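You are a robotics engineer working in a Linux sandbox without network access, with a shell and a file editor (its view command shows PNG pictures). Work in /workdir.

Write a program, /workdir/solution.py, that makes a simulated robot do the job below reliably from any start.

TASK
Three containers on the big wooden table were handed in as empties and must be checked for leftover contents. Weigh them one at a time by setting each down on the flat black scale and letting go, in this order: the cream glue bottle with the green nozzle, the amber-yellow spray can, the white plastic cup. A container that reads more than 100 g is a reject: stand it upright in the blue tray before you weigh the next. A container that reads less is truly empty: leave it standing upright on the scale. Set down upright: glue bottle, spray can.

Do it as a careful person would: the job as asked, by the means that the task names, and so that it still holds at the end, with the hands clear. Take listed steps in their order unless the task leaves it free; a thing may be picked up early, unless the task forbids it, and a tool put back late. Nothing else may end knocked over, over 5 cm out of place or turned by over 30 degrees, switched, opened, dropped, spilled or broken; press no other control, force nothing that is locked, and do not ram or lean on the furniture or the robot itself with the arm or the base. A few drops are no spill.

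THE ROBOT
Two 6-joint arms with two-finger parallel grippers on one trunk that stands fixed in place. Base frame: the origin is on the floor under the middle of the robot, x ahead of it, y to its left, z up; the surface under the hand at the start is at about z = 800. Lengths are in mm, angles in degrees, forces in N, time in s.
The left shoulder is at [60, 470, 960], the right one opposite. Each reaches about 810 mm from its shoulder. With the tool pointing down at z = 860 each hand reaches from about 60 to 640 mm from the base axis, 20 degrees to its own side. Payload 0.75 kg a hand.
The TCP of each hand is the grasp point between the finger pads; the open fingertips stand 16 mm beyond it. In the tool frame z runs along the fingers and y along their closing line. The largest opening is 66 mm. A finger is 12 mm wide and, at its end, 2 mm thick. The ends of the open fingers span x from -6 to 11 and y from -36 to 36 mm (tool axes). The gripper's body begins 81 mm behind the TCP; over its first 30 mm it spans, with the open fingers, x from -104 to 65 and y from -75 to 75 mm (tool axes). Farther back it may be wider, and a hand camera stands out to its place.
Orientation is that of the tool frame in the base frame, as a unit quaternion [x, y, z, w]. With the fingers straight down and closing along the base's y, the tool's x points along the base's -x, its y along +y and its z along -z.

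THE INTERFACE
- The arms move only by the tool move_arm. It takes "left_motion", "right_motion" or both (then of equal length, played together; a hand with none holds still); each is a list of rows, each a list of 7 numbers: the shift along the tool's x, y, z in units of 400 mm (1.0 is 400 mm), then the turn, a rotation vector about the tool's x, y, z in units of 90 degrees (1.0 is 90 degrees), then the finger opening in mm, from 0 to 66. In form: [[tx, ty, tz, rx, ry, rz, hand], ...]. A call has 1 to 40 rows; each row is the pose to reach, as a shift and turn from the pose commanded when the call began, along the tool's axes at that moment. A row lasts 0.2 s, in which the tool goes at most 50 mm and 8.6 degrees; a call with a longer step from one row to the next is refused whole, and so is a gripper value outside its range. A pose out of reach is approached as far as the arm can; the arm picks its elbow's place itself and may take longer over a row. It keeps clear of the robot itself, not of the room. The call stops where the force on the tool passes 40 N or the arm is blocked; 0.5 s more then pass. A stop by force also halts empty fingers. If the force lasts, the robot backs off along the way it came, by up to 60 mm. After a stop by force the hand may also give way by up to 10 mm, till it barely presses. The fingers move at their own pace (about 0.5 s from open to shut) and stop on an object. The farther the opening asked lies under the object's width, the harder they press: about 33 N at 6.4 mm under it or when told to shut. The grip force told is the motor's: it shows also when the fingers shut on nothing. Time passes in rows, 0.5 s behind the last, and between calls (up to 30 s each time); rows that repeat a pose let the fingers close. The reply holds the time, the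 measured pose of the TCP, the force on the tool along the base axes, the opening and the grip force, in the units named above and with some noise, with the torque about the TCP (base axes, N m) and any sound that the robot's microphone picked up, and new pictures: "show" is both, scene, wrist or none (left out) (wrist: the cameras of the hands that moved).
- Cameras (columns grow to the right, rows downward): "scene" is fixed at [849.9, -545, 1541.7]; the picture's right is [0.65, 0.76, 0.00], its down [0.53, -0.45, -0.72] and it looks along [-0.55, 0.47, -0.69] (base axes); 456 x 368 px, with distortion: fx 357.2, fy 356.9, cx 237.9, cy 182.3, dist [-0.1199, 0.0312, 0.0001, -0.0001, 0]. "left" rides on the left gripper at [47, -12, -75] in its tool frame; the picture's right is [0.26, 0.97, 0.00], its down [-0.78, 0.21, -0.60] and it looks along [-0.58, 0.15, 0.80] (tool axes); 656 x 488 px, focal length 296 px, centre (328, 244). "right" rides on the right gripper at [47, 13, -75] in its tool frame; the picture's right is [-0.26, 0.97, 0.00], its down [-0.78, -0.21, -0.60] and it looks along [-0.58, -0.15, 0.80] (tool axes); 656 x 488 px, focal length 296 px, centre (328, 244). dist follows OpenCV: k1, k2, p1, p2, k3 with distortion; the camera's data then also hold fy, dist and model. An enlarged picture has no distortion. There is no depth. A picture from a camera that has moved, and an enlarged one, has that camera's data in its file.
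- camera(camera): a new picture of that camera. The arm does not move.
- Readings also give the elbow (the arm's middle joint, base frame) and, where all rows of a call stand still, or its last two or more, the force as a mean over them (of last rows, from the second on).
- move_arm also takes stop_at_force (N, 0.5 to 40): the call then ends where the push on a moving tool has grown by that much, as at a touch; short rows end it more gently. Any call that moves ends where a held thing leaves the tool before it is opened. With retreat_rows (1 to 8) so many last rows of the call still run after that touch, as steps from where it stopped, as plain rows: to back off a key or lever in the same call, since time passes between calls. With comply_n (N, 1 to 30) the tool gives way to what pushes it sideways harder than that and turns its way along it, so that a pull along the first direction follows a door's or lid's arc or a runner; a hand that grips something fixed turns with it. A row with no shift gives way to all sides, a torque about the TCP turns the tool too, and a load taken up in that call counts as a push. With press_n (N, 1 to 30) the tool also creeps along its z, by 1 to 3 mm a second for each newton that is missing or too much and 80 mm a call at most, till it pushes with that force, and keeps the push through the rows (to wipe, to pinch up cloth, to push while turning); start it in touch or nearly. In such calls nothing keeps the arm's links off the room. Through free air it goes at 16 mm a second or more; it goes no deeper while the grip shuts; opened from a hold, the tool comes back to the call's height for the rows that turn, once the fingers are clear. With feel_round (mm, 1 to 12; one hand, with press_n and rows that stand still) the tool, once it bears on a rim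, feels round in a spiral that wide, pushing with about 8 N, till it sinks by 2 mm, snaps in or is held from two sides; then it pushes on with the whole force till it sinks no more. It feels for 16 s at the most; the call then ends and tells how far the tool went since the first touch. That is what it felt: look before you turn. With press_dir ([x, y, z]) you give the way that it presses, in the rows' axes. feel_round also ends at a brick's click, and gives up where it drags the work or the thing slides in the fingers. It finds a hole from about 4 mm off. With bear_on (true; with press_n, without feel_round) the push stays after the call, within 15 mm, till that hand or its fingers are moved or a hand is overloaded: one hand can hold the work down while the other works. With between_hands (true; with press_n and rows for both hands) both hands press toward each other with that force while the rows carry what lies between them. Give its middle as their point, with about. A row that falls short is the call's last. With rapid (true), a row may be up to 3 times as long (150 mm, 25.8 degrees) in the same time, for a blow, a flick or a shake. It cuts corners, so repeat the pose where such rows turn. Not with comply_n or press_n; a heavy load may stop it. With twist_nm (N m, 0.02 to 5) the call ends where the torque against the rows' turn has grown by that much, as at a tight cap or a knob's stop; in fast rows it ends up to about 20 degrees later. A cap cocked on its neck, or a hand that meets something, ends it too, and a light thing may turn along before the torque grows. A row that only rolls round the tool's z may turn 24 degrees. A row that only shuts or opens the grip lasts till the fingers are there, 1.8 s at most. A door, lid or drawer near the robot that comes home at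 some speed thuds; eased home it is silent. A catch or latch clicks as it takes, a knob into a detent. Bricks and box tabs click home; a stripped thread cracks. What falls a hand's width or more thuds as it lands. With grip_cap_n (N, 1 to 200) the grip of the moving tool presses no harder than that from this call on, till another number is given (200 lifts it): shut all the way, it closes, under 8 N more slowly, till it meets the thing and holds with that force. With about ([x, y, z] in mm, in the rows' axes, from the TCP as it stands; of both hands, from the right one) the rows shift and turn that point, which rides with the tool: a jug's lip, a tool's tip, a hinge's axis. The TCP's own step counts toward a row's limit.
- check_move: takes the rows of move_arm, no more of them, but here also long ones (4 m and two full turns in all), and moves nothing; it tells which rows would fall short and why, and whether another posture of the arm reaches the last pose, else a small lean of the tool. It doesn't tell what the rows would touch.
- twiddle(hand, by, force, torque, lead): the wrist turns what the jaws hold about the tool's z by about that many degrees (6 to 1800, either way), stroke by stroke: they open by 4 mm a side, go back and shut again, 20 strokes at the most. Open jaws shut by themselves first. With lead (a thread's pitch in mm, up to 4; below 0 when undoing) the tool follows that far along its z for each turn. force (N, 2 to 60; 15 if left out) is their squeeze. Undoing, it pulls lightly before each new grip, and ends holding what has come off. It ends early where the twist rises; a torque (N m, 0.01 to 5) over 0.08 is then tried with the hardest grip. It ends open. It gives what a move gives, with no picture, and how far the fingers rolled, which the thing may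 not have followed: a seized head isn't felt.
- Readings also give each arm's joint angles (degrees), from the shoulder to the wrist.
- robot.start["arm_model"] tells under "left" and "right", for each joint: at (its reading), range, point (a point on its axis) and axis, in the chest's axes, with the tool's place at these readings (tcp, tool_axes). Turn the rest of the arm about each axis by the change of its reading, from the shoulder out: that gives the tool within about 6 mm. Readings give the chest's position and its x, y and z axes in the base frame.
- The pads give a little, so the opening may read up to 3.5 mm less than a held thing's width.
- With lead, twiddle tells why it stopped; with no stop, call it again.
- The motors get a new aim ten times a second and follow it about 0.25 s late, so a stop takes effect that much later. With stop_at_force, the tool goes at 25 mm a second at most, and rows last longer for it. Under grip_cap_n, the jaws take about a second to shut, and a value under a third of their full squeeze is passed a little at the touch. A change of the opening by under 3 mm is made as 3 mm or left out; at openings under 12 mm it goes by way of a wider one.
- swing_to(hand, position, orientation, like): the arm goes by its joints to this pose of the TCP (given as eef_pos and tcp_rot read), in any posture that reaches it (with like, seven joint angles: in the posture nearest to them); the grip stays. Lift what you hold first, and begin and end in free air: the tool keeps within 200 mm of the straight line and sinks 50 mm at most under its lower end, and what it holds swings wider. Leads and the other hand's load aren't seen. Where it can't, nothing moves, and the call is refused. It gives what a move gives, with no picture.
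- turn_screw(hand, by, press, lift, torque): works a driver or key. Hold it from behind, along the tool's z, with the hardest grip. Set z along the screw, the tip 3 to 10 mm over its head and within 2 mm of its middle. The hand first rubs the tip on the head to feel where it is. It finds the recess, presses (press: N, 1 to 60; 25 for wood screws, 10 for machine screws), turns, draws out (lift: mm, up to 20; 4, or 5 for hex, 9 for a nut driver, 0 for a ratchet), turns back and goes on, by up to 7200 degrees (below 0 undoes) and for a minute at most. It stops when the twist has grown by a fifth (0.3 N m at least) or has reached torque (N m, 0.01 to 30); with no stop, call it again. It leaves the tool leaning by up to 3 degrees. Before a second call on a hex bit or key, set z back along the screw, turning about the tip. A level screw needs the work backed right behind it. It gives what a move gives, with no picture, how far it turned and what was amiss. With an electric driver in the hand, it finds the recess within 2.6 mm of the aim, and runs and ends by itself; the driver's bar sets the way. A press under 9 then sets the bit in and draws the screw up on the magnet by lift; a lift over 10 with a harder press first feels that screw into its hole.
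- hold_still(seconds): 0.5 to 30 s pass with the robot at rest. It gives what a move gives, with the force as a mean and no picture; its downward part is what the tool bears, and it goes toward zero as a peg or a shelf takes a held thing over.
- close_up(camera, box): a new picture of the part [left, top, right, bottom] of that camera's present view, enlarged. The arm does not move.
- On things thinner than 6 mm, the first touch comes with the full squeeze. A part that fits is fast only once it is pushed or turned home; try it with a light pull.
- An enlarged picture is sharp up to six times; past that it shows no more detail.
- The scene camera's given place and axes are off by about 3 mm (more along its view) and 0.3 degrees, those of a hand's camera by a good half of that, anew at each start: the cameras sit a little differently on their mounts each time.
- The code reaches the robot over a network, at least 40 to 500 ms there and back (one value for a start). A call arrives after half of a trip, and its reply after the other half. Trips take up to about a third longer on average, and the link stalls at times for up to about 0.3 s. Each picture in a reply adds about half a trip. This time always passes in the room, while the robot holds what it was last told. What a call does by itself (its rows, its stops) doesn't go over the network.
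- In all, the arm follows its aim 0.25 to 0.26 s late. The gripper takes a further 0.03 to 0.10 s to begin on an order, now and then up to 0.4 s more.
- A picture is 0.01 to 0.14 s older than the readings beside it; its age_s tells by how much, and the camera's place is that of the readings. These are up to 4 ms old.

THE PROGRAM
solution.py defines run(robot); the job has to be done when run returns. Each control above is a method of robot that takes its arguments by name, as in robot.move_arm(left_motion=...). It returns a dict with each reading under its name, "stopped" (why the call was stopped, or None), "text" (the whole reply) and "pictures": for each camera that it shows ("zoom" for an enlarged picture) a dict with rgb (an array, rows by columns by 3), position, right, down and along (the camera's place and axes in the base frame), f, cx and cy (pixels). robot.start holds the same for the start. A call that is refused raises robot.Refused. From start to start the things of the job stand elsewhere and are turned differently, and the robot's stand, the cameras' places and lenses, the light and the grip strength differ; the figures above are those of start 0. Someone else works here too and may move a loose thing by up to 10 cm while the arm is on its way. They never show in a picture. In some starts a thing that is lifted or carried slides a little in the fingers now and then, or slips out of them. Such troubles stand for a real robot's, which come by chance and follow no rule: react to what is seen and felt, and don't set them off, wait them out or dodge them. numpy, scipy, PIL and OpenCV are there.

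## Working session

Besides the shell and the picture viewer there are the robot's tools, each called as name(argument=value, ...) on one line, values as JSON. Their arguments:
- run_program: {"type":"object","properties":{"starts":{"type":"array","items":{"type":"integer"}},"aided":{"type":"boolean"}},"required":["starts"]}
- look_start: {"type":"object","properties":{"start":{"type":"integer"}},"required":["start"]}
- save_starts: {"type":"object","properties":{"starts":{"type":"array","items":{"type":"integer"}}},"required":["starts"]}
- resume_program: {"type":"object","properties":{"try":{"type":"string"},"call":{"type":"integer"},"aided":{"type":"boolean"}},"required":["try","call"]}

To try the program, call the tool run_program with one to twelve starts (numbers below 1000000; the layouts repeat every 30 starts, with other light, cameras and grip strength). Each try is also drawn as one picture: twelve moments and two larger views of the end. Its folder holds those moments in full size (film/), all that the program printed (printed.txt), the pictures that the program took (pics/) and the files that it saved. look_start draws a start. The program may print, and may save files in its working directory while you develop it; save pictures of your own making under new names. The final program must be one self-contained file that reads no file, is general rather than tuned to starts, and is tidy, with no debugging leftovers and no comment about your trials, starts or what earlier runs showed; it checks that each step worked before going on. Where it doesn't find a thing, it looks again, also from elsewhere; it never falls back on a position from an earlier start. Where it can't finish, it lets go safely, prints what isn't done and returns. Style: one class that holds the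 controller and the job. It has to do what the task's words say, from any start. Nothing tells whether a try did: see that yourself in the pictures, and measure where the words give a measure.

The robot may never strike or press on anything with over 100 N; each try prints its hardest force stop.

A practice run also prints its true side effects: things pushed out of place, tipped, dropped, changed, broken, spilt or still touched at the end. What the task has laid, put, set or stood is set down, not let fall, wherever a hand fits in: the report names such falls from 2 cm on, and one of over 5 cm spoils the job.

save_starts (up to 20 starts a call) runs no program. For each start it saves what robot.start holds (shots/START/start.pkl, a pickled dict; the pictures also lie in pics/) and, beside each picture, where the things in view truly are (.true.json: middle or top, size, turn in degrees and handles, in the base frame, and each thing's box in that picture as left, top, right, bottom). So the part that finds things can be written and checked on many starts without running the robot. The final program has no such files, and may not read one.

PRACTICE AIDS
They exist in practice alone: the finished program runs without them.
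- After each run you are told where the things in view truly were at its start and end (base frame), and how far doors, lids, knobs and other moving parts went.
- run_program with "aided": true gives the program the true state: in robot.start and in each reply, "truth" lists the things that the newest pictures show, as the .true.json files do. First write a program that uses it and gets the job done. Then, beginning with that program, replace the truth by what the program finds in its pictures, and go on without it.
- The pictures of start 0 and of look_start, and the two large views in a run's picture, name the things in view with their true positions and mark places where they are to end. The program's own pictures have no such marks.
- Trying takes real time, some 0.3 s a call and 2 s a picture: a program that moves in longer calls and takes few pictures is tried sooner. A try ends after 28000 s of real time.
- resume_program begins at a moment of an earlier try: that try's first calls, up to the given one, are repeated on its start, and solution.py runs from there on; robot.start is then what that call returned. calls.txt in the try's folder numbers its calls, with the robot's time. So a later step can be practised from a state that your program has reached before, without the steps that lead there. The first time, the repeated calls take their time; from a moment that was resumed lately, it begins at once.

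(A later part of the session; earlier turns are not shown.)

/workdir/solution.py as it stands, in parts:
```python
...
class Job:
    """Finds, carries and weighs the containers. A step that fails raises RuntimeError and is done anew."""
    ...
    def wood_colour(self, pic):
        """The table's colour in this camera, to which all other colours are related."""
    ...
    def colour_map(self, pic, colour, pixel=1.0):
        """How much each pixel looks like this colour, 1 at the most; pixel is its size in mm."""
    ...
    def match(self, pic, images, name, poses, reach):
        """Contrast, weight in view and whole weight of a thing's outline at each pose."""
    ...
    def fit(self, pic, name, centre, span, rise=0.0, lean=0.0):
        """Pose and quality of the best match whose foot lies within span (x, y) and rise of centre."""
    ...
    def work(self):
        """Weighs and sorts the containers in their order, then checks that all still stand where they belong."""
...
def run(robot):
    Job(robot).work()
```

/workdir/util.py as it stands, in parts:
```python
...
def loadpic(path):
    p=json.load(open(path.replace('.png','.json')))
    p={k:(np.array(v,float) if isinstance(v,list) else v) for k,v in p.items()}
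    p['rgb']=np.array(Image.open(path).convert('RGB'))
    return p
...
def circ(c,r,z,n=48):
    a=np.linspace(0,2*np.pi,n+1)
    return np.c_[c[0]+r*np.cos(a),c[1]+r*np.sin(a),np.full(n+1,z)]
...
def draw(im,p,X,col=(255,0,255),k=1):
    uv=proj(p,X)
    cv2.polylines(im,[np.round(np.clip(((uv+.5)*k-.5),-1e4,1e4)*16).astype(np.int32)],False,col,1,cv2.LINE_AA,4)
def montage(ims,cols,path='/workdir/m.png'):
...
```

```bash
cd /workdir && cat dev/p2.py
```

```text
    # ------------------------------------------------------------------ weighing

    @staticmethod
    def lettering(digits):
        """The dark strokes of the display for this number, at three pixels a millimetre."""
        lefts = np.append(55.6 * np.arange(len(digits)), 55.6 * len(digits) + 27.8)
        width = lefts[-1] + 61.1
        size = 3 * min(0.22, 51.7 / width)
        image = np.zeros((60, 162), np.uint8)
        for left, sign in zip(lefts - width / 2, digits + "g"):
            line = (np.reshape(STROKES[sign], (-1, 2)) * [1, -1] + [left, 24]) * size + [80.5, 29.5]
            cv2.polylines(image, [np.int32(16 * line)], False, 255, round(11 * size), cv2.LINE_AA, 4)
        return cv2.GaussianBlur(image.astype(np.float32), (0, 0), 1.5)

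    def decipher(self, pic, pose):
        """The number on the display that lies at this pose, and how well its lettering matches."""
        across, up = np.meshgrid(np.arange(88.5, -89, -1) / 3, np.arange(35.5, -36, -1) / 3)
        flat = (up + 1j * across) * np.exp(1j * pose[3])
        points = pose[:3] + np.dstack([flat.real, flat.imag, np.ones(flat.shape)])
        grey = np.nan_to_num(self.sample(pic, pic["rgb"].astype(np.float32).mean(axis=2), points))
        grey = cv2.GaussianBlur(grey, (0, 0), 1.0) + 1
        ink = 1 - grey / cv2.morphologyEx(grey, cv2.MORPH_CLOSE, np.ones((17, 17)))

        def likeness(digits):
            return cv2.matchTemplate(ink, self.lettering(digits), cv2.TM_CCOEFF_NORMED).max()

        guesses = []
        for count in (1, 2, 3, 4):
            digits = "8" * count
            for k in 2 * list(range(count)):
                digits = max((digits[:k] + digit + digits[k + 1:] for digit in "0123456789"), key=likeness)
            guesses.append(digits)
        best = max(guesses, key=likeness)
        return int(best), likeness(best)

    def read_display(self, camera):
        """The grams that this camera sees on the display, or None if it is partly hidden or not legible."""
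        display = self.on_box("scale", DISPLAY_AT)
        span = 35 if camera == "scene" else 70
        pic = self.take(camera)
        line = self.on_box("scale", DISPLAY_AT + np.linspace(-28, 28, 8)[:, None] * [0, 1, 0])
        rays = line + np.arange(0, 300, 5.0)[:, None, None] * unit(pic["position"] - line)
        pic = self.zoom(pic, display, span + 35) if self.clearance(rays, BOXES).min() > 6 else None
        if pic is None:
            self.trace("read", camera, "hidden")
            return None
        grams, likeness = self.decipher(pic, self.fit(pic, "display", display, (span, span),
                                                      rise=8 * (camera != "scene"))[0])
        self.trace("read", camera, grams, round(float(likeness), 2))
        return grams if likeness > LEGIBLE else None

    def read_scale(self):
        """The steady reading; the hands' cameras step in where glare or a container hides it from afar."""
        for camera, tilt in (("scene", 0), ("left", 15), ("right", 25), ("left", 30), ("right", 5), ("left", 0)):
            if camera != "scene":
                display = self.on_box("scale", DISPLAY_AT)
                axes = self.frame(self.heading(camera, display), tilt)
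                self.travel(camera, display - axes @ [-40, 0, 335], axes)
            first = self.read_display(camera)
            second = None if first is None else self.read_display(camera)
            if camera != "scene":
                self.park(camera)
            if second is not None and abs(first - second) <= 2:
                return second
        raise RuntimeError("the display can't be read")

    # ------------------------------------------------------------------ the job

    def out_of_range(self, name, box):
        """Whether a container stands too far off for the arm that is nearest to this box."""
        shoulder = min(SHOULDER.values(), key=lambda place: np.linalg.norm(place - self.at[box][:3]))
        return np.linalg.norm(self.at[name][:2] - shoulder[:2]) > FULL_RANGE

    def bring(self, name, box):
        """Stands a container on the scale or in the tray; from afar it goes to the tray by way of the scale."""
        stage = box
        for _ in range(ATTEMPTS):
            missing = [thing for thing in self.locate([*BEDS, *ORDER]) if thing == name or thing in BEDS]
            if missing:
                raise RuntimeError(f"the {missing[0]} is not seen standing anywhere")
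            stage = "scale" if stage == box and self.out_of_range(name, box) else box
            hold = self.choose_hold(name, self.on_box(stage, BEDS[stage]["at"]))
            hand = hold["hand"]
            self.trace("hand", hand, stage)
            self.park("left" if hand == "right" else "right")
            try:
                self.pick(hold)
                self.set_down(self.carry(stage))
                if stage == box:
                    return
            except (RuntimeError, self.robot.Refused) as trouble:
                print(f"{name}: {trouble}")
                self.trace("trouble", trouble)
                self.recover(hand, name)
            finally:
                self.park(hand)
        raise RuntimeError(f"the {name} did not get to the {box}")

    def weigh(self, name, load):
        """Stands a container on the scale and returns the grams that it adds to the load there."""
        for _ in range(3):
            self.bring(name, "scale")
            grams = self.read_scale() - load
            if grams > 2:
                return grams
        raise RuntimeError(f"the scale doesn't show the weight of the {name}")

    def work(self):
        """Weighs and sorts the containers in their order, then checks that all still stand where they belong."""
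        sorted_to, load = {}, 0
        try:
            for name in ORDER:
                grams = self.weigh(name, load)
                print(f"{name}: {grams} g")
                if grams > LIMIT:
                    self.bring(name, "tray")
                else:
                    load += grams
                sorted_to[name] = "tray" if grams > LIMIT else "scale"
            self.survey([*BEDS, *ORDER])
            for name, box in list(sorted_to.items()):
                if self.inset(box, self.at[name]) < 25:
                    del sorted_to[name]
                    self.bring(name, box)
                    sorted_to[name] = box
            print("Done:", ", ".join(f"{name} -> {box}" for name, box in sorted_to.items()))
        except (RuntimeError, self.robot.Refused) as trouble:
            print(f"Not done: {', '.join(name for name in ORDER if name not in sorted_to)} ({trouble})")
```

```bash
cd /workdir && cat > mkfinal.py <<'EOF'
import re
src = "".join(open(f"dev/p{i}.py").read() for i in range(3))
lines = [l for l in src.split("\n") if not re.match(r"\s*self\.trace\(", l) and not re.match(r"\s*self\.q = ", l)]
out = "\n".join(lines).rstrip("\n") + '\n\n\ndef run(robot):\n    Job(robot).work()\n'
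assert "trace" not in out and "self.q" not in out
open("solution.py", "w").write(out)
print(len(out.split("\n")), "lines; long:", [i + 1 for i, l in enumerate(out.split("\n")) if len(l) > 120])
for name in re.findall(r"^([A-Z_]+(?:, [A-Z_]+)*) =", out, re.M):
    for n in name.split(", "):
        if len(re.findall(r"\b" + n + r"\b", out)) < 2: print("unused", n)
for n in re.findall(r"def (\w+)", out):
    if len(re.findall(r"\b" + n + r"\b", out)) < 2: print("unused def", n)
EOF
python mkfinal.py && python -c "import solution" && (python -m pyflakes solution.py 2>&1 | head) ; grep -n "open(\|print(" solution.py; sed -n '/def room_at/,/def cruise/p' solution.py
```

```text
967 lines; long: []
unused def __init__
python3.13: No module named pyflakes
497:                print(f"{hand} hand: {trouble}")
927:                print(f"{name}: {trouble}")
948:                print(f"{name}: {grams} g")
960:            print("Done:", ", ".join(f"{name} -> {box}" for name, box in sorted_to.items()))
962:            print(f"Not done: {', '.join(name for name in ORDER if name not in sorted_to)} ({trouble})")
    def room_at(self, hold, feet):
        """Clearance of the held thing and of the hand from the other containers, at each of these places."""
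        name = hold["name"]
        headings = self.bearing(hold, feet)
        offset = self.grasp_point(hold, np.zeros(3), self.frame(0.0, hold["tilt"]))
        flat = offset[:2] @ [1, 1j] * np.exp(1j * headings)
        tcps = feet + np.column_stack([flat.real, flat.imag, np.full(len(feet), offset[2])])
        return np.minimum(self.hand_room(tcps, headings, hold["tilt"], (name, "scale")),
                          self.clearance(feet, (name, *BOXES)) - GRASP[name]["bulk"][0][0])

    def spot(self, hold, box):
        """A place on the pan or in the tray: off the edges, clear of the others, and in easy reach."""
        half = np.array(BEDS[box]["half"])
        local = np.stack(np.meshgrid(*(np.linspace(15 - h, h - 15, 41) for h in half), [0]), axis=-1).reshape(-1, 3)
        feet = self.on_box(box, local + BEDS[box]["at"])
        margin = (half - np.abs(local[:, :2])).min(axis=1) - GRASP[hold["name"]]["bulk"][0][0]
        room = self.room_at(hold, feet)
        arms = SHOULDER if box == "scale" else [hold["hand"]]
        far = np.max([np.linalg.norm(feet[:, :2] - SHOULDER[arm][:2], axis=1) for arm in arms], axis=0)
        score = (np.minimum(margin, 50) + 3 * np.minimum(margin, 15) + 10 * np.minimum(margin, 3)
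                 + np.minimum(room, 50) / 2 + 8 * np.minimum(room, 10)
                 - 2 * np.maximum(far - EASY_RANGE, 0) - 3 * np.maximum(far - EASY_RANGE - 25, 0))
        return feet[np.argmax(score - 3 * self.heading(hold["hand"], feet))]

    def cruise(self, places):
```

run_program(starts=[100,101,102,103,104,105,106,107,108,109,110,111])

```text
start 100: the program ran to its end; ended at 278 s after 175 calls; force stops 0; side effects: none; picture: runs/030_start100/film.png
truly, at the start (base frame, mm): glue bottle middle [431.0, 209.0, 902.0], turned 56.0 degrees; parts scale pan top [518.0, 25.0, 818.0], turned -90.0 degrees; picking tray top [409.0, -380.0, 804.0], turned -101.0 degrees; lacquer spray can middle [538.0, 255.0, 888.0], turned 108.0 degrees; mixing cup middle [348.0, -40.0, 840.0], turned -90.0 degrees; lacquer spray can nozzle middle [538.0, 255.0, 985.0], slid to -0.0 (shut 0.0, open 5.0); parts scale tare button middle [414.0, -30.0, 819.0], slid to -0.0 (shut 0.0, open 2.0); parts scale middle [500.0, 25.0, 809.0], turned -90.0 degrees; picking tray middle [409.0, -380.0, 825.0], turned -101.0 degrees; poplar keystone middle [650.0, -200.0, 815.0], turned -85.0 degrees
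truly, at the end (base frame, mm): glue bottle middle [437.0, -466.0, 906.0], turned -17.0 degrees; picking tray top [409.0, -380.0, 804.0], turned -101.0 degrees; lacquer spray can middle [391.0, -349.0, 892.0], turned 32.0 degrees; mixing cup middle [499.0, 15.0, 858.0], turned -73.0 degrees; lacquer spray can nozzle middle [391.0, -349.0, 989.0], slid to -0.0 (shut 0.0, open 5.0); picking tray middle [409.0, -380.0, 825.0], turned -101.0 degrees
truly, parts that move: lacquer spray can nozzle slides from 0 (shut) to 5 (open) mm: -0 at the start, -0 to -0 on the way, -0 at the end; parts scale tare button slides from 0 (shut) to 2 (open) mm: -0 at the start, -0 to -0 on the way, -0 at the end; cordless driver switch slides from 0 (shut) to 12 (open) mm: 0 at the start, 0 to 0 on the way, 0 at the end; cordless driver direction switch slides from 0 (shut) to 12 (open) mm: 0 at the start, 0 to 0 on the way, 0 at the end; doweled stile left dowel slides from 0 (shut) to 14 (open) mm: 0 at the start, 0 to 0 on the way, 0 at the end
bottle: 420 g
can: 390 g
cup: 25 g
Done: bottle -> tray, can -> tray, cup -> scale

start 101: the program ran to its end; ended at 225 s after 176 calls; force stops 0; side effects: none; picture: runs/030_start101/film.png
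truly, at the start (base frame, mm): glue bottle middle [317.0, 190.0, 902.0], turned -41.0 degrees; parts scale pan top [468.0, -25.0, 818.0], turned -90.0 degrees; picking tray top [356.0, -377.0, 804.0], turned -95.0 degrees; lacquer spray can middle [466.0, 147.0, 888.0], turned 76.0 degrees; mixing cup middle [298.0, -90.0, 840.0], turned -90.0 degrees; lacquer spray can nozzle middle [466.0, 147.0, 985.0], slid to -0.0 (shut 0.0, open 5.0); picking tray middle [356.0, -377.0, 825.0], turned -95.0 degrees; parts scale middle [450.0, -25.0, 809.0], turned -90.0 degrees; parts scale tare button middle [364.0, -80.0, 819.0], slid to -0.0 (shut 0.0, open 2.0); poplar keystone middle [600.0, -250.0, 815.0], turned -85.0 degrees; rough poplar panel middle [620.0, -460.0, 809.0], turned -88.0 degrees; walnut test board middle [730.0, -260.0, 811.0], turned -87.0 degrees
truly, at the end (base frame, mm): glue bottle middle [384.0, -465.0, 906.0], turned -95.0 degrees; parts scale pan top [468.0, -25.0, 818.0], turned -90.0 degrees; picking tray top [356.0, -377.0, 804.0], turned -95.0 degrees; lacquer spray can middle [357.0, -316.0, 892.0], turned 50.0 degrees; mixing cup middle [453.0, -9.0, 858.0], turned -95.0 degrees; lacquer spray can nozzle middle [357.0, -316.0, 989.0], slid to -0.0 (shut 0.0, open 5.0); picking tray middle [356.0, -377.0, 825.0], turned -95.0 degrees; parts scale tare button middle [364.0, -80.0, 819.0], slid to -0.0 (shut 0.0, open 2.0)
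truly, parts that move: lacquer spray can nozzle slides from 0 (shut) to 5 (open) mm: -0 at the start, -0 to -0 on the way, -0 at the end; parts scale tare button slides from 0 (shut) to 2 (open) mm: -0 at the start, -0 to -0 on the way, -0 at the end; cordless driver switch slides from 0 (shut) to 12 (open) mm: 0 at the start, 0 to 0 on the way, 0 at the end; doweled stile left dowel slides from 0 (shut) to 14 (open) mm: 0 at the start, 0 to 0 on the way, 0 at the end
bottle: 420 g
can: 390 g
cup: 25 g
Done: bottle -> tray, can -> tray, cup -> scale

start 102: the program ran to its end; ended at 241 s after 184 calls; force stops 0; side effects: none; picture: runs/030_start102/film.png
truly, at the start (base frame, mm): glue bottle middle [382.0, 289.0, 902.0], turned -1.0 degrees; parts scale pan top [518.0, 25.0, 818.0], turned -90.0 degrees; picking tray top [430.0, -320.0, 804.0], turned -85.0 degrees; lacquer spray can middle [484.0, 187.0, 888.0], turned -175.0 degrees; mixing cup middle [348.0, -40.0, 840.0], turned -90.0 degrees; lacquer spray can nozzle middle [484.0, 187.0, 985.0], slid to -0.0 (shut 0.0, open 5.0); parts scale tare button middle [414.0, -30.0, 819.0], slid to -0.0 (shut 0.0, open 2.0); parts scale middle [500.0, 25.0, 809.0], turned -90.0 degrees; picking tray middle [430.0, -320.0, 825.0], turned -85.0 degrees; poplar keystone middle [650.0, -200.0, 815.0], turned -85.0 degrees
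truly, at the end (base frame, mm): glue bottle middle [467.0, -396.0, 906.0], turned -75.0 degrees; parts scale pan top [518.0, 25.0, 818.0], turned -90.0 degrees; picking tray top [430.0, -320.0, 804.0], turned -85.0 degrees; lacquer spray can middle [399.0, -281.0, 892.0], turned 126.0 degrees; mixing cup middle [490.0, 10.0, 858.0], turned -76.0 degrees; lacquer spray can nozzle middle [399.0, -281.0, 989.0], slid to -0.0 (shut 0.0, open 5.0); picking tray middle [430.0, -320.0, 825.0], turned -85.0 degrees
truly, parts that move: lacquer spray can nozzle slides from 0 (shut) to 5 (open) mm: -0 at the start, -0 to -0 on the way, -0 at the end; parts scale tare button slides from 0 (shut) to 2 (open) mm: -0 at the start, -0 to -0 on the way, -0 at the end; doweled stile left dowel slides from 0 (shut) to 14 (open) mm: 0 at the start, 0 to 0 on the way, 0 at the end; cordless driver switch slides from 0 (shut) to 12 (open) mm: 0 at the start, 0 to 0 on the way, 0 at the end; cordless driver direction switch slides from 0 (shut) to 12 (open) mm: 0 at the start, 0 to 0 on the way, 0 at the end
bottle: 420 g
can: 390 g
cup: 25 g
Done: bottle -> tray, can -> tray, cup -> scale

start 103: the program ran to its end; ended at 260 s after 222 calls; force stops 0; side effects: none; picture: runs/030_start103/film.png
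truly, at the start (base frame, mm): glue bottle middle [274.0, 168.0, 902.0], turned -138.0 degrees; parts scale pan top [418.0, -25.0, 818.0], turned -90.0 degrees; picking tray top [350.0, -350.0, 804.0], turned -90.0 degrees; lacquer spray can middle [436.0, 224.0, 888.0], turned 151.0 degrees; mixing cup middle [248.0, -90.0, 840.0], turned -90.0 degrees; lacquer spray can nozzle middle [436.0, 224.0, 985.0], slid to -0.0 (shut 0.0, open 5.0); parts scale middle [400.0, -25.0, 809.0], turned -90.0 degrees; parts scale tare button middle [314.0, -80.0, 819.0], slid to -0.0 (shut 0.0, open 2.0); picking tray middle [350.0, -350.0, 825.0], turned -90.0 degrees; poplar keystone middle [550.0, -250.0, 815.0], turned -85.0 degrees
truly, at the end (base frame, mm): glue bottle middle [381.0, -420.0, 906.0], turned -180.0 degrees; parts scale pan top [418.0, -25.0, 818.0], turned -90.0 degrees; picking tray top [350.0, -350.0, 804.0], turned -90.0 degrees; lacquer spray can middle [342.0, -287.0, 892.0], turned 124.0 degrees; mixing cup middle [416.0, -19.0, 858.0], turned -94.0 degrees; lacquer spray can nozzle middle [342.0, -287.0, 989.0], slid to -0.0 (shut 0.0, open 5.0); picking tray middle [350.0, -350.0, 825.0], turned -90.0 degrees; parts scale tare button middle [314.0, -80.0, 819.0], slid to -0.0 (shut 0.0, open 2.0)
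truly, parts that move: lacquer spray can nozzle slides from 0 (shut) to 5 (open) mm: -0 at the start, -0 to -0 on the way, -0 at the end; parts scale tare button slides from 0 (shut) to 2 (open) mm: -0 at the start, -0 to -0 on the way, -0 at the end; doweled stile left dowel slides from 0 (shut) to 14 (open) mm: 0 at the start, 0 to 0 on the way, 0 at the end; cordless driver switch slides from 0 (shut) to 12 (open) mm: 0 at the start, 0 to 0 on the way, 0 at the end
bottle: 420 g
can: 390 g
cup: 25 g
Done: bottle -> tray, can -> tray, cup -> scale

start 104: the program ran to its end; ended at 290 s after 196 calls; force stops 0; side effects: none; picture: runs/030_start104/film.png
truly, at the start (base frame, mm): glue bottle middle [358.0, 259.0, 902.0], turned 71.0 degrees; parts scale pan top [468.0, 75.0, 818.0], turned -90.0 degrees; picking tray top [386.0, -271.0, 804.0], turned -99.0 degrees; lacquer spray can middle [443.0, 383.0, 888.0], turned 169.0 degrees; mixing cup middle [298.0, 10.0, 840.0], turned -90.0 degrees; lacquer spray can nozzle middle [443.0, 383.0, 985.0], slid to -0.0 (shut 0.0, open 5.0); parts scale tare button middle [364.0, 20.0, 819.0], slid to -0.0 (shut 0.0, open 2.0); parts scale middle [450.0, 75.0, 809.0], turned -90.0 degrees; picking tray middle [386.0, -271.0, 825.0], turned -99.0 degrees; poplar keystone middle [600.0, -150.0, 815.0], turned -85.0 degrees
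truly, at the end (base frame, mm): glue bottle middle [405.0, -361.0, 906.0], turned 3.0 degrees; parts scale pan top [468.0, 75.0, 818.0], turned -90.0 degrees; picking tray top [386.0, -271.0, 804.0], turned -99.0 degrees; lacquer spray can middle [382.0, -217.0, 892.0], turned 110.0 degrees; mixing cup middle [452.0, 60.0, 858.0], turned -54.0 degrees; lacquer spray can nozzle middle [382.0, -217.0, 989.0], slid to -0.0 (shut 0.0, open 5.0); picking tray middle [386.0, -271.0, 825.0], turned -99.0 degrees; parts scale tare button middle [364.0, 20.0, 819.0], slid to -0.0 (shut 0.0, open 2.0); parts scale middle [450.0, 75.0, 809.0], turned -90.0 degrees
truly, parts that move: lacquer spray can nozzle slides from 0 (shut) to 5 (open) mm: -0 at the start, -0 to -0 on the way, -0 at the end; parts scale tare button slides from 0 (shut) to 2 (open) mm: -0 at the start, -0 to -0 on the way, -0 at the end; cordless driver switch slides from 0 (shut) to 12 (open) mm: 0 at the start, 0 to 0 on the way, 0 at the end; doweled stile left dowel slides from 0 (shut) to 14 (open) mm: 0 at the start, 0 to 0 on the way, 0 at the end
bottle: 420 g
can: 390 g
cup: 25 g
Done: bottle -> tray, can -> tray, cup -> scale

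start 105: the program ran to its end; ended at 237 s after 172 calls; force stops 0; side effects: none; picture: runs/030_start105/film.png
truly, at the start (base frame, mm): glue bottle middle [389.0, 288.0, 902.0], turned 119.0 degrees; parts scale pan top [468.0, 25.0, 818.0], turned -90.0 degrees; picking tray top [375.0, -312.0, 804.0], turned -96.0 degrees; lacquer spray can middle [496.0, 299.0, 888.0], turned -48.0 degrees; mixing cup middle [298.0, -40.0, 840.0], turned -90.0 degrees; parts scale tare button middle [364.0, -30.0, 819.0], slid to -0.0 (shut 0.0, open 2.0); lacquer spray can nozzle middle [496.0, 299.0, 985.0], slid to -0.0 (shut 0.0, open 5.0); parts scale middle [450.0, 25.0, 809.0], turned -90.0 degrees; picking tray middle [375.0, -312.0, 825.0], turned -96.0 degrees; poplar keystone middle [600.0, -200.0, 815.0], turned -85.0 degrees
truly, at the end (base frame, mm): glue bottle middle [402.0, -405.0, 906.0], turned 43.0 degrees; parts scale pan top [468.0, 25.0, 818.0], turned -90.0 degrees; picking tray top [375.0, -312.0, 804.0], turned -96.0 degrees; lacquer spray can middle [403.0, -251.0, 892.0], turned -107.0 degrees; mixing cup middle [464.0, 31.0, 858.0], turned -52.0 degrees; lacquer spray can nozzle middle [403.0, -251.0, 989.0], slid to -0.0 (shut 0.0, open 5.0); picking tray middle [375.0, -312.0, 825.0], turned -96.0 degrees; parts scale tare button middle [364.0, -30.0, 819.0], slid to -0.0 (shut 0.0, open 2.0)
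truly, parts that move: parts scale tare button slides from 0 (shut) to 2 (open) mm: -0 at the start, -0 to -0 on the way, -0 at the end; lacquer spray can nozzle slides from 0 (shut) to 5 (open) mm: -0 at the start, -0 to -0 on the way, -0 at the end; doweled stile left dowel slides from 0 (shut) to 14 (open) mm: 0 at the start, 0 to 0 on the way, 0 at the end; cordless driver direction switch slides from 0 (shut) to 12 (open) mm: 0 at the start, 0 to 0 on the way, 0 at the end; cordless driver switch slides from 0 (shut) to 12 (open) mm: 0 at the start, 0 to 0 on the way, 0 at the end
bottle: 420 g
can: 390 g
cup: 25 g
Done: bottle -> tray, can -> tray, cup -> scale

start 106: the program ran to its end; ended at 355 s after 262 calls; force stops 0; side effects: none; picture: runs/030_start106/film.png
truly, at the start (base frame, mm): glue bottle middle [392.0, 176.0, 902.0], turned 179.0 degrees; parts scale pan top [518.0, 25.0, 818.0], turned -90.0 degrees; picking tray top [417.0, -409.0, 804.0], turned -100.0 degrees; lacquer spray can middle [497.0, 238.0, 888.0], turned 137.0 degrees; mixing cup middle [360.0, -139.0, 840.0], turned -132.0 degrees; lacquer spray can nozzle middle [497.0, 238.0, 985.0], slid to -0.0 (shut 0.0, open 5.0); parts scale tare button middle [414.0, -30.0, 819.0], slid to -0.0 (shut 0.0, open 2.0); parts scale middle [500.0, 25.0, 809.0], turned -90.0 degrees; picking tray middle [417.0, -409.0, 825.0], turned -100.0 degrees
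truly, at the end (base frame, mm): glue bottle middle [433.0, -497.0, 906.0], turned 110.0 degrees; parts scale pan top [518.0, 25.0, 818.0], turned -90.0 degrees; picking tray top [417.0, -409.0, 804.0], turned -100.0 degrees; lacquer spray can middle [397.0, -395.0, 892.0], turned 54.0 degrees; mixing cup middle [507.0, 30.0, 858.0], turned -102.0 degrees; lacquer spray can nozzle middle [397.0, -395.0, 989.0], slid to -0.0 (shut 0.0, open 5.0); picking tray middle [417.0, -409.0, 825.0], turned -100.0 degrees
truly, parts that move: lacquer spray can nozzle slides from 0 (shut) to 5 (open) mm: -0 at the start, -0 to -0 on the way, -0 at the end; parts scale tare button slides from 0 (shut) to 2 (open) mm: -0 at the start, -0 to -0 on the way, -0 at the end; cordless driver switch slides from 0 (shut) to 12 (open) mm: 0 at the start, 0 to 0 on the way, 0 at the end; cordless driver direction switch slides from 0 (shut) to 12 (open) mm: 0 at the start, 0 to 0 on the way, 0 at the end; doweled stile left dowel slides from 0 (shut) to 14 (open) mm: 0 at the start, 0 to 0 on the way, 0 at the end; doweled stile right dowel slides from 0 (shut) to 14 (open) mm: 0 at the start, 0 to 0 on the way, 0 at the end; cordless driver bit turns from 0 (shut) to 360 (open) degrees: 0 at the start, 0 to 0 on the way, 0 at the end
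bottle: 420 g
can: it slid in the fingers
can: it slid in the fingers
can: 390 g
cup: 25 g
Done: bottle -> tray, can -> tray, cup -> scale

start 107: the program ran to its end; ended at 324 s after 228 calls; force stops 0; side effects: none; picture: runs/030_start107/film.png
truly, at the start (base frame, mm): glue bottle middle [366.0, 151.0, 902.0], turned -99.0 degrees; parts scale pan top [468.0, -25.0, 818.0], turned -90.0 degrees; picking tray top [371.0, -424.0, 804.0], turned 74.0 degrees; lacquer spray can middle [493.0, 213.0, 888.0], turned -132.0 degrees; mixing cup middle [298.0, -90.0, 840.0], turned -90.0 degrees; lacquer spray can nozzle middle [493.0, 213.0, 985.0], slid to -0.0 (shut 0.0, open 5.0); picking tray middle [371.0, -424.0, 825.0], turned 74.0 degrees; parts scale tare button middle [364.0, -80.0, 819.0], slid to -0.0 (shut 0.0, open 2.0); parts scale middle [450.0, -25.0, 809.0], turned -90.0 degrees; poplar keystone middle [600.0, -250.0, 815.0], turned -85.0 degrees; rough poplar panel middle [620.0, -460.0, 809.0], turned -88.0 degrees; driver battery pack middle [575.0, -670.0, 868.0], turned -90.0 degrees; walnut test board middle [730.0, -260.0, 811.0], turned -87.0 degrees; sander battery pack middle [784.0, -277.0, 880.0], turned 10.0 degrees; poplar rosette block middle [745.0, -438.0, 811.0], turned -88.0 degrees; poplar rosette block middle [746.0, -522.0, 811.0], turned -91.0 degrees
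truly, at the end (base frame, mm): glue bottle middle [383.0, -530.0, 906.0], turned -161.0 degrees; parts scale pan top [468.0, -25.0, 818.0], turned -90.0 degrees; picking tray top [371.0, -424.0, 804.0], turned 74.0 degrees; lacquer spray can middle [400.0, -385.0, 892.0], turned -140.0 degrees; mixing cup middle [456.0, -13.0, 858.0], turned -95.0 degrees; lacquer spray can nozzle middle [400.0, -385.0, 989.0], slid to -0.0 (shut 0.0, open 5.0); picking tray middle [371.0, -424.0, 825.0], turned 74.0 degrees; parts scale tare button middle [364.0, -80.0, 819.0], slid to -0.0 (shut 0.0, open 2.0)
truly, parts that move: lacquer spray can nozzle slides from 0 (shut) to 5 (open) mm: -0 at the start, -0 to -0 on the way, -0 at the end; parts scale tare button slides from 0 (shut) to 2 (open) mm: -0 at the start, -0 to -0 on the way, -0 at the end; cordless driver direction switch slides from 0 (shut) to 12 (open) mm: 0 at the start, 0 to 0 on the way, 0 at the end; doweled stile left dowel slides from 0 (shut) to 14 (open) mm: 0 at the start, 0 to 0 on the way, 0 at the end; cordless driver switch slides from 0 (shut) to 12 (open) mm: 0 at the start, 0 to 0 on the way, 0 at the end
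bottle: 420 g
can: 390 g
cup: 25 g
Done: bottle -> tray, can -> tray, cup -> scale

start 108: the program ran to its end; ended at 293 s after 244 calls; force stops 0; side effects: none; picture: runs/030_start108/film.png
truly, at the start (base frame, mm): glue bottle middle [401.0, 188.0, 902.0], turned 51.0 degrees; parts scale pan top [518.0, 25.0, 818.0], turned -90.0 degrees; picking tray top [450.0, -300.0, 804.0], turned -90.0 degrees; lacquer spray can middle [572.0, 289.0, 888.0], turned -95.0 degrees; mixing cup middle [348.0, -40.0, 840.0], turned -90.0 degrees; parts scale tare button middle [414.0, -30.0, 819.0], slid to -0.0 (shut 0.0, open 2.0); parts scale middle [500.0, 25.0, 809.0], turned -90.0 degrees; lacquer spray can nozzle middle [572.0, 289.0, 985.0], slid to -0.0 (shut 0.0, open 5.0); picking tray middle [450.0, -300.0, 825.0], turned -90.0 degrees
truly, at the end (base frame, mm): glue bottle middle [497.0, -372.0, 906.0], turned -11.0 degrees; parts scale pan top [518.0, 25.0, 818.0], turned -90.0 degrees; picking tray top [450.0, -300.0, 804.0], turned -90.0 degrees; lacquer spray can middle [431.0, -268.0, 892.0], turned -140.0 degrees; mixing cup middle [495.0, 21.0, 858.0], turned -74.0 degrees; lacquer spray can nozzle middle [431.0, -268.0, 989.0], slid to -0.0 (shut 0.0, open 5.0); picking tray middle [450.0, -300.0, 825.0], turned -90.0 degrees
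truly, parts that move: parts scale tare button slides from 0 (shut) to 2 (open) mm: -0 at the start, -0 to -0 on the way, -0 at the end; lacquer spray can nozzle slides from 0 (shut) to 5 (open) mm: -0 at the start, -0 to -0 on the way, -0 at the end; cordless driver direction switch slides from 0 (shut) to 12 (open) mm: 0 at the start, 0 to 0 on the way, 0 at the end; doweled stile left dowel slides from 0 (shut) to 14 (open) mm: 0 at the start, 0 to 0 on the way, 0 at the end; cordless driver switch slides from 0 (shut) to 12 (open) mm: 0 at the start, 0 to 0 on the way, 0 at the end
bottle: 420 g
can: 390 g
can: the grip missed
cup: 25 g
Done: bottle -> tray, can -> tray, cup -> scale

start 109: the program ran to its end; ended at 305 s after 267 calls; force stops 0; side effects: none; picture: runs/030_start109/film.png
truly, at the start (base frame, mm): glue bottle middle [308.0, 231.0, 902.0], turned -88.0 degrees; parts scale pan top [418.0, 75.0, 818.0], turned -90.0 degrees; picking tray top [335.0, -240.0, 804.0], turned 85.0 degrees; lacquer spray can middle [451.0, 259.0, 888.0], turned 128.0 degrees; mixing cup middle [248.0, 10.0, 840.0], turned -90.0 degrees; lacquer spray can nozzle middle [451.0, 259.0, 985.0], slid to -0.0 (shut 0.0, open 5.0); parts scale tare button middle [314.0, 20.0, 819.0], slid to -0.0 (shut 0.0, open 2.0); picking tray middle [335.0, -240.0, 825.0], turned 85.0 degrees; parts scale middle [400.0, 75.0, 809.0], turned -90.0 degrees; poplar keystone middle [550.0, -150.0, 815.0], turned -85.0 degrees
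truly, at the end (base frame, mm): glue bottle middle [375.0, -341.0, 906.0], turned -142.0 degrees; parts scale pan top [418.0, 75.0, 818.0], turned -90.0 degrees; picking tray top [335.0, -240.0, 804.0], turned 85.0 degrees; lacquer spray can middle [349.0, -196.0, 892.0], turned 83.0 degrees; mixing cup middle [411.0, 66.0, 858.0], turned -69.0 degrees; lacquer spray can nozzle middle [349.0, -196.0, 989.0], slid to -0.0 (shut 0.0, open 5.0); picking tray middle [335.0, -240.0, 825.0], turned 85.0 degrees; parts scale middle [400.0, 75.0, 809.0], turned -90.0 degrees; parts scale tare button middle [314.0, 20.0, 819.0], slid to -0.0 (shut 0.0, open 2.0)
truly, parts that move: lacquer spray can nozzle slides from 0 (shut) to 5 (open) mm: -0 at the start, -0 to -0 on the way, -0 at the end; parts scale tare button slides from 0 (shut) to 2 (open) mm: -0 at the start, -0 to -0 on the way, -0 at the end; doweled stile left dowel slides from 0 (shut) to 14 (open) mm: 0 at the start, 0 to 0 on the way, 0 at the end; cordless driver switch slides from 0 (shut) to 12 (open) mm: 0 at the start, 0 to 0 on the way, 0 at the end
bottle: 420 g
can: 390 g
can: the grip missed
cup: 25 g
Done: bottle -> tray, can -> tray, cup -> scale

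start 110: the program ran to its end; ended at 285 s after 215 calls; force stops 0; side effects: none; picture: runs/030_start110/film.png
truly, at the start (base frame, mm): glue bottle middle [391.0, 280.0, 902.0], turned 86.0 degrees; parts scale pan top [468.0, 25.0, 818.0], turned -90.0 degrees; picking tray top [361.0, -325.0, 804.0], turned 84.0 degrees; lacquer spray can middle [494.0, 222.0, 888.0], turned -168.0 degrees; mixing cup middle [298.0, -40.0, 840.0], turned -90.0 degrees; lacquer spray can nozzle middle [494.0, 222.0, 985.0], slid to -0.0 (shut 0.0, open 5.0); parts scale tare button middle [364.0, -30.0, 819.0], slid to -0.0 (shut 0.0, open 2.0); parts scale middle [450.0, 25.0, 809.0], turned -90.0 degrees; picking tray middle [361.0, -325.0, 825.0], turned 84.0 degrees; poplar keystone middle [600.0, -200.0, 815.0], turned -85.0 degrees
truly, at the end (base frame, mm): glue bottle middle [376.0, -410.0, 906.0], turned 22.0 degrees; parts scale pan top [468.0, 25.0, 818.0], turned -90.0 degrees; picking tray top [361.0, -325.0, 804.0], turned 84.0 degrees; lacquer spray can middle [368.0, -252.0, 892.0], turned 140.0 degrees; mixing cup middle [298.0, -40.0, 840.0], turned -90.0 degrees; lacquer spray can nozzle middle [368.0, -252.0, 989.0], slid to -0.0 (shut 0.0, open 5.0); picking tray middle [361.0, -325.0, 825.0], turned 84.0 degrees; parts scale tare button middle [364.0, -30.0, 819.0], slid to -0.0 (shut 0.0, open 2.0)
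truly, parts that move: lacquer spray can nozzle slides from 0 (shut) to 5 (open) mm: -0 at the start, -0 to -0 on the way, -0 at the end; parts scale tare button slides from 0 (shut) to 2 (open) mm: -0 at the start, -0 to -0 on the way, -0 at the end; cordless driver switch slides from 0 (shut) to 12 (open) mm: 0 at the start, 0 to 0 on the way, 0 at the end; doweled stile left dowel slides from 0 (shut) to 14 (open) mm: 0 at the start, 0 to 0 on the way, 0 at the end
bottle: 420 g
can: 390 g
cup: it is not where it was
cup: it is not where it was
cup: it is not where it was
cup: it is not where it was
cup: it is not where it was
cup: it is not where it was
Not done: cup (the cup did not get to the scale)

start 111: the program ran to its end; ended at 303 s after 196 calls; force stops 0; side effects: none; picture: runs/030_start111/film.png
truly, at the start (base frame, mm): glue bottle middle [374.0, 243.0, 902.0], turned -140.0 degrees; parts scale pan top [518.0, 75.0, 818.0], turned -90.0 degrees; picking tray top [404.0, -259.0, 804.0], turned -95.0 degrees; lacquer spray can middle [518.0, 292.0, 888.0], turned 59.0 degrees; mixing cup middle [348.0, 10.0, 840.0], turned -90.0 degrees; parts scale tare button middle [414.0, 20.0, 819.0], slid to -0.0 (shut 0.0, open 2.0); lacquer spray can nozzle middle [518.0, 292.0, 985.0], slid to -0.0 (shut 0.0, open 5.0); picking tray middle [404.0, -259.0, 825.0], turned -95.0 degrees; parts scale middle [500.0, 75.0, 809.0], turned -90.0 degrees; poplar keystone middle [650.0, -150.0, 815.0], turned -85.0 degrees
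truly, at the end (base frame, mm): glue bottle middle [429.0, -347.0, 906.0], turned 158.0 degrees; parts scale pan top [518.0, 75.0, 818.0], turned -90.0 degrees; picking tray top [404.0, -259.0, 804.0], turned -95.0 degrees; lacquer spray can middle [426.0, -189.0, 892.0], turned -15.0 degrees; mixing cup middle [485.0, 62.0, 858.0], turned -64.0 degrees; lacquer spray can nozzle middle [426.0, -189.0, 989.0], slid to -0.0 (shut 0.0, open 5.0); picking tray middle [404.0, -259.0, 825.0], turned -95.0 degrees
truly, parts that move: parts scale tare button slides from 0 (shut) to 2 (open) mm: -0 at the start, -0 to -0 on the way, -0 at the end; lacquer spray can nozzle slides from 0 (shut) to 5 (open) mm: -0 at the start, -0 to -0 on the way, -0 at the end; doweled stile left dowel slides from 0 (shut) to 14 (open) mm: 0 at the start, 0 to 0 on the way, 0 at the end; cordless driver switch slides from 0 (shut) to 12 (open) mm: 0 at the start, 0 to 0 on the way, 0 at the end
bottle: 420 g
can: 390 g
cup: 25 g
Done: bottle -> tray, can -> tray, cup -> scale
```

```bash
cd /workdir && ls runs/030_start110/pics | tail -50; tail -60 runs/030_start110/calls.txt | cut -c1-160; cat util.py | head -60
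```

```text
146_right.json
146_right.png
158_right.json
158_right.png
160_right.json
160_right.png
162_right.json
162_right.png
165_right.json
165_right.png
170_scene.json
170_scene.png
174_right.json
174_right.png
178_scene.json
178_scene.png
179_right.json
179_right.png
190_right.json
190_right.png
192_scene.json
192_scene.png
194_left.json
194_left.png
196_left.json
196_left.png
202_scene.json
202_scene.png
204_left.json
204_left.png
210_scene.json
210_scene.png
212_left.json
212_left.png
217_scene.json
217_scene.png
219_left.json
219_left.png
224_scene.json
224_scene.png
226_left.json
226_left.png
228_left.json
228_left.png
230_left.json
230_left.png
236_scene.json
236_scene.png
238_left.json
238_left.png
156 186.6 s camera
157 187.8 s hold_still
158 189.7 s move_arm
159 190.7 s move_arm
160 193.3 s move_arm
161 195.8 s move_arm
162 198.4 s move_arm
163 200.4 s move_arm
164 201.6 s move_arm
165 204.8 s move_arm
166 204.8 s camera
167 207.3 s move_arm
168 207.3 s camera
169 210.7 s move_arm
170 210.7 s camera
171 212.3 s move_arm
172 212.4 s camera
173 214.1 s move_arm
174 215.2 s move_arm
175 218.2 s move_arm
176 220.4 s move_arm
177 220.4 s camera
178 224.6 s move_arm
179 224.6 s camera
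180 226.4 s move_arm
181 227.6 s move_arm
182 230.5 s move_arm
183 232.3 s move_arm
184 232.4 s camera
185 236.5 s move_arm
186 236.6 s camera
187 238.3 s move_arm
188 239.5 s move_arm
189 242.5 s move_arm
190 244.3 s move_arm
191 244.3 s camera
192 248.4 s move_arm
193 248.5 s camera
194 250.2 s move_arm
195 251.4 s move_arm
196 254.4 s move_arm
197 256.2 s move_arm
198 256.3 s camera
199 261.1 s move_arm
200 261.1 s camera
201 262.9 s move_arm
202 262.9 s camera
203 264.2 s move_arm
204 264.2 s camera
205 265.9 s move_arm
206 267.1 s move_arm
207 270.1 s move_arm
208 272.5 s move_arm
209 272.5 s camera
210 277.3 s move_arm
211 277.3 s camera
212 279.1 s move_arm
213 280.2 s move_arm
214 283.2 s move_arm
215 285.0 s move_arm
import json,pickle,numpy as np,cv2
from PIL import Image
def load(s):
    st=pickle.load(open(f'/workdir/shots/{s}/start.pkl','rb'))
    T={}
    for c in ['scene','left','right']:
        for t in json.load(open(f'/workdir/shots/{s}/pics/000_{c}.true.json'))['things']:
            if t['name']=='picking tray' and 'centre' not in t: continue
            T.setdefault(t['name'],t)
    return st,T
def loadpic(path):
    p=json.load(open(path.replace('.png','.json')))
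    p={k:(np.array(v,float) if isinstance(v,list) else v) for k,v in p.items()}
    p['rgb']=np.array(Image.open(path).convert('RGB'))
    return p
def proj(p,X):
    d=np.array(X,float)-p['position']
    x=d@p['right']/(d@p['along']); y=d@p['down']/(d@p['along'])
    if 'dist' in p:
        k1,k2=p['dist'][:2]; r2=x*x+y*y; s=1+k1*r2+k2*r2*r2; x=x*s;y=y*s
    return np.stack([p['cx']+p['f']*x,p['cy']+p.get('fy',p['f'])*y],-1)
def circ(c,r,z,n=48):
    a=np.linspace(0,2*np.pi,n+1)
    return np.c_[c[0]+r*np.cos(a),c[1]+r*np.sin(a),np.full(n+1,z)]
def rect(c,size,yaw,z):
    a=np.radians(yaw);u=np.array([np.cos(a),np.sin(a)]);v=np.array([-u[1],u[0]])
    return np.array([[*(np.array(c[:2])+i*u*size[0]/2+j*v*size[1]/2),z] for i,j in [(1,1),(1,-1),(-1,-1),(-1,1),(1,1)]])
def draw(im,p,X,col=(255,0,255),k=1):
    uv=proj(p,X)
    cv2.polylines(im,[np.round(np.clip(((uv+.5)*k-.5),-1e4,1e4)*16).astype(np.int32)],False,col,1,cv2.LINE_AA,4)
def montage(ims,cols,path='/workdir/m.png'):
    h=max(i.shape[0] for i in ims);w=max(i.shape[1] for i in ims)
    rows=(len(ims)+cols-1)//cols
    W=np.zeros((rows*h,cols*w,3),np.uint8)
    for i,im in enumerate(ims):
        if im.ndim==2: im=np.dstack([im]*3)
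        W[(i//cols)*h:(i//cols)*h+im.shape[0],(i%cols)*w:(i%cols)*w+im.shape[1]]=im
    Image.fromarray(W).save(path)
```

View /workdir/runs/030_start110/film.png

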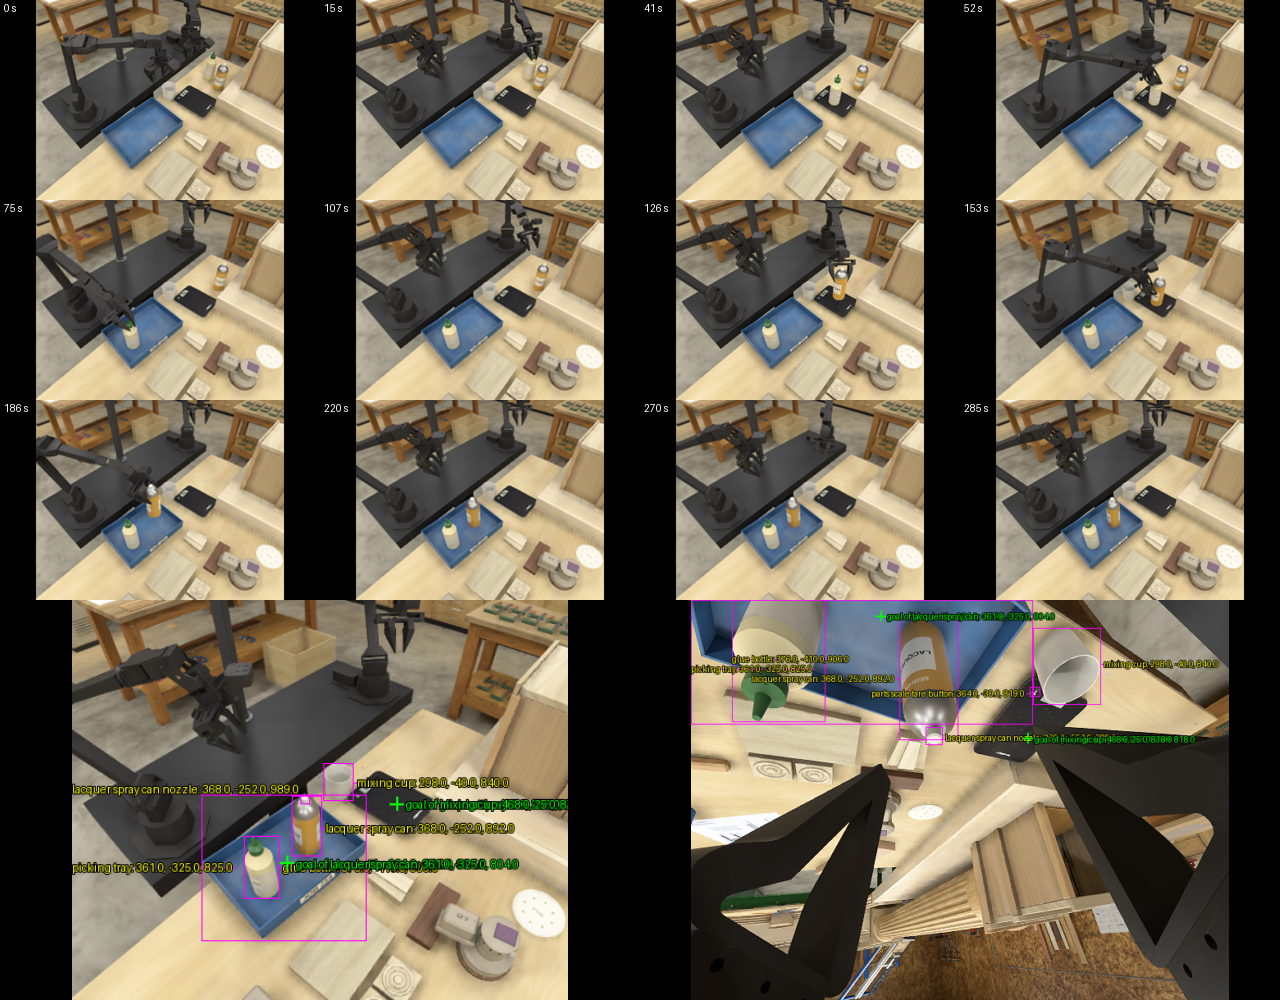

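```bash
cd /workdir && cat > t110.py <<'EOF'
import sys,glob,numpy as np,cv2
import solution as S
from util import *
run=sys.argv[1]
class R: pass
def job(run):
    j=S.Job.__new__(S.Job); j.rng=np.random.default_rng(0); j.at={}
    p=loadpic(sorted(glob.glob(f'runs/{run}/pics/*_scene.png'))[0]); 
    j.wood={'scene':j.wood_colour(p)}
    return j
j=job(run); print(j.wood)
np.set_printoptions(precision=1,suppress=True)
ims=[]
centre, span = np.array([*np.mean(S.ZONE, axis=1), 800.]), np.ptp(S.ZONE, axis=1) / 2
true=np.array([float(a) for a in sys.argv[2:4]]+[800.])
fs=sorted(glob.glob(f'runs/{run}/pics/*_scene.png'))
for f in fs:
    p=loadpic(f); p['camera']='scene'
    a=j.fit(p,'cup',centre,span); b=j.fit(p,'cup',true,(10,10))
    print(f[-13:],a[0][:2],round(a[1],2),'|',b[0][:2],round(b[1],2))
p=loadpic(fs[-1]); p['camera']='scene'
im=cv2.resize(p['rgb'],None,fx=2,fy=2,interpolation=cv2.INTER_CUBIC)
for c in (a[0],):
    draw(im,p,circ(c,41,880),k=2); draw(im,p,circ(c,35,800),k=2)
w=(np.clip(j.colour_map(p,'white',2.5),0,1)*255).astype(np.uint8); r=(np.clip(j.colour_map(p,'ridge',2.5),0,1)*255).astype(np.uint8)
montage([im[:500,200:],cv2.resize(w,None,fx=2,fy=2)[:500,200:],cv2.resize(r,None,fx=2,fy=2)[:500,200:]],2)
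EOF
python t110.py 030_start110 298 -40
```

```text
{'scene': array([192.98438, 168.0166 , 128.81348], dtype=float32)}
000_scene.png [299.4 -39.2] 0.53 | [299.1 -39.2] 0.52
001_scene.png [299.2 -39.4] 0.55 | [299.1 -39.3] 0.54
014_scene.png [298.9 -38.7] 0.55 | [298.9 -38.7] 0.54
021_scene.png [298.8 -39. ] 0.62 | [298.6 -39.4] 0.62
036_scene.png [298.5 -39.3] 0.61 | [298.5 -39.3] 0.6
038_scene.png [298.4 -39.3] 0.62 | [298.4 -39.3] 0.6
040_scene.png [298.5 -39.3] 0.6 | [298.5 -39.3] 0.59
051_scene.png [297.2 -40.9] 0.56 | [297.9 -40.5] 0.55
059_scene.png [298.3 -39. ] 0.56 | [298.3 -39. ] 0.54
075_scene.png [298.8 -38.8] 0.55 | [298.8 -38.8] 0.54
112_scene.png [298.9 -38.8] 0.59 | [298.8 -38.8] 0.57
119_scene.png [298.4 -39.4] 0.67 | [298.3 -39.4] 0.66
133_scene.png [298.5 -39.3] 0.6 | [298.4 -39.4] 0.59
135_scene.png [298.5 -39.3] 0.58 | [298.4 -39.4] 0.57
137_scene.png [298.5 -39.3] 0.59 | [298.4 -39.3] 0.58
170_scene.png [298.4 -39.5] 0.6 | [298.4 -39.5] 0.6
178_scene.png [298.1 -38.8] 0.45 | [298.  -38.8] 0.44
192_scene.png [299.  -38.6] 0.53 | [299.  -38.6] 0.51
202_scene.png [298.8 -38.8] 0.55 | [298.8 -38.8] 0.52
210_scene.png [298.8 -38.8] 0.55 | [298.8 -38.8] 0.53
217_scene.png [299.4 -38.2] 0.54 | [299.4 -38.2] 0.51
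224_scene.png [298.7 -38.8] 0.53 | [298.7 -38.8] 0.51
236_scene.png [298.7 -38.8] 0.53 | [298.7 -38.8] 0.51
```

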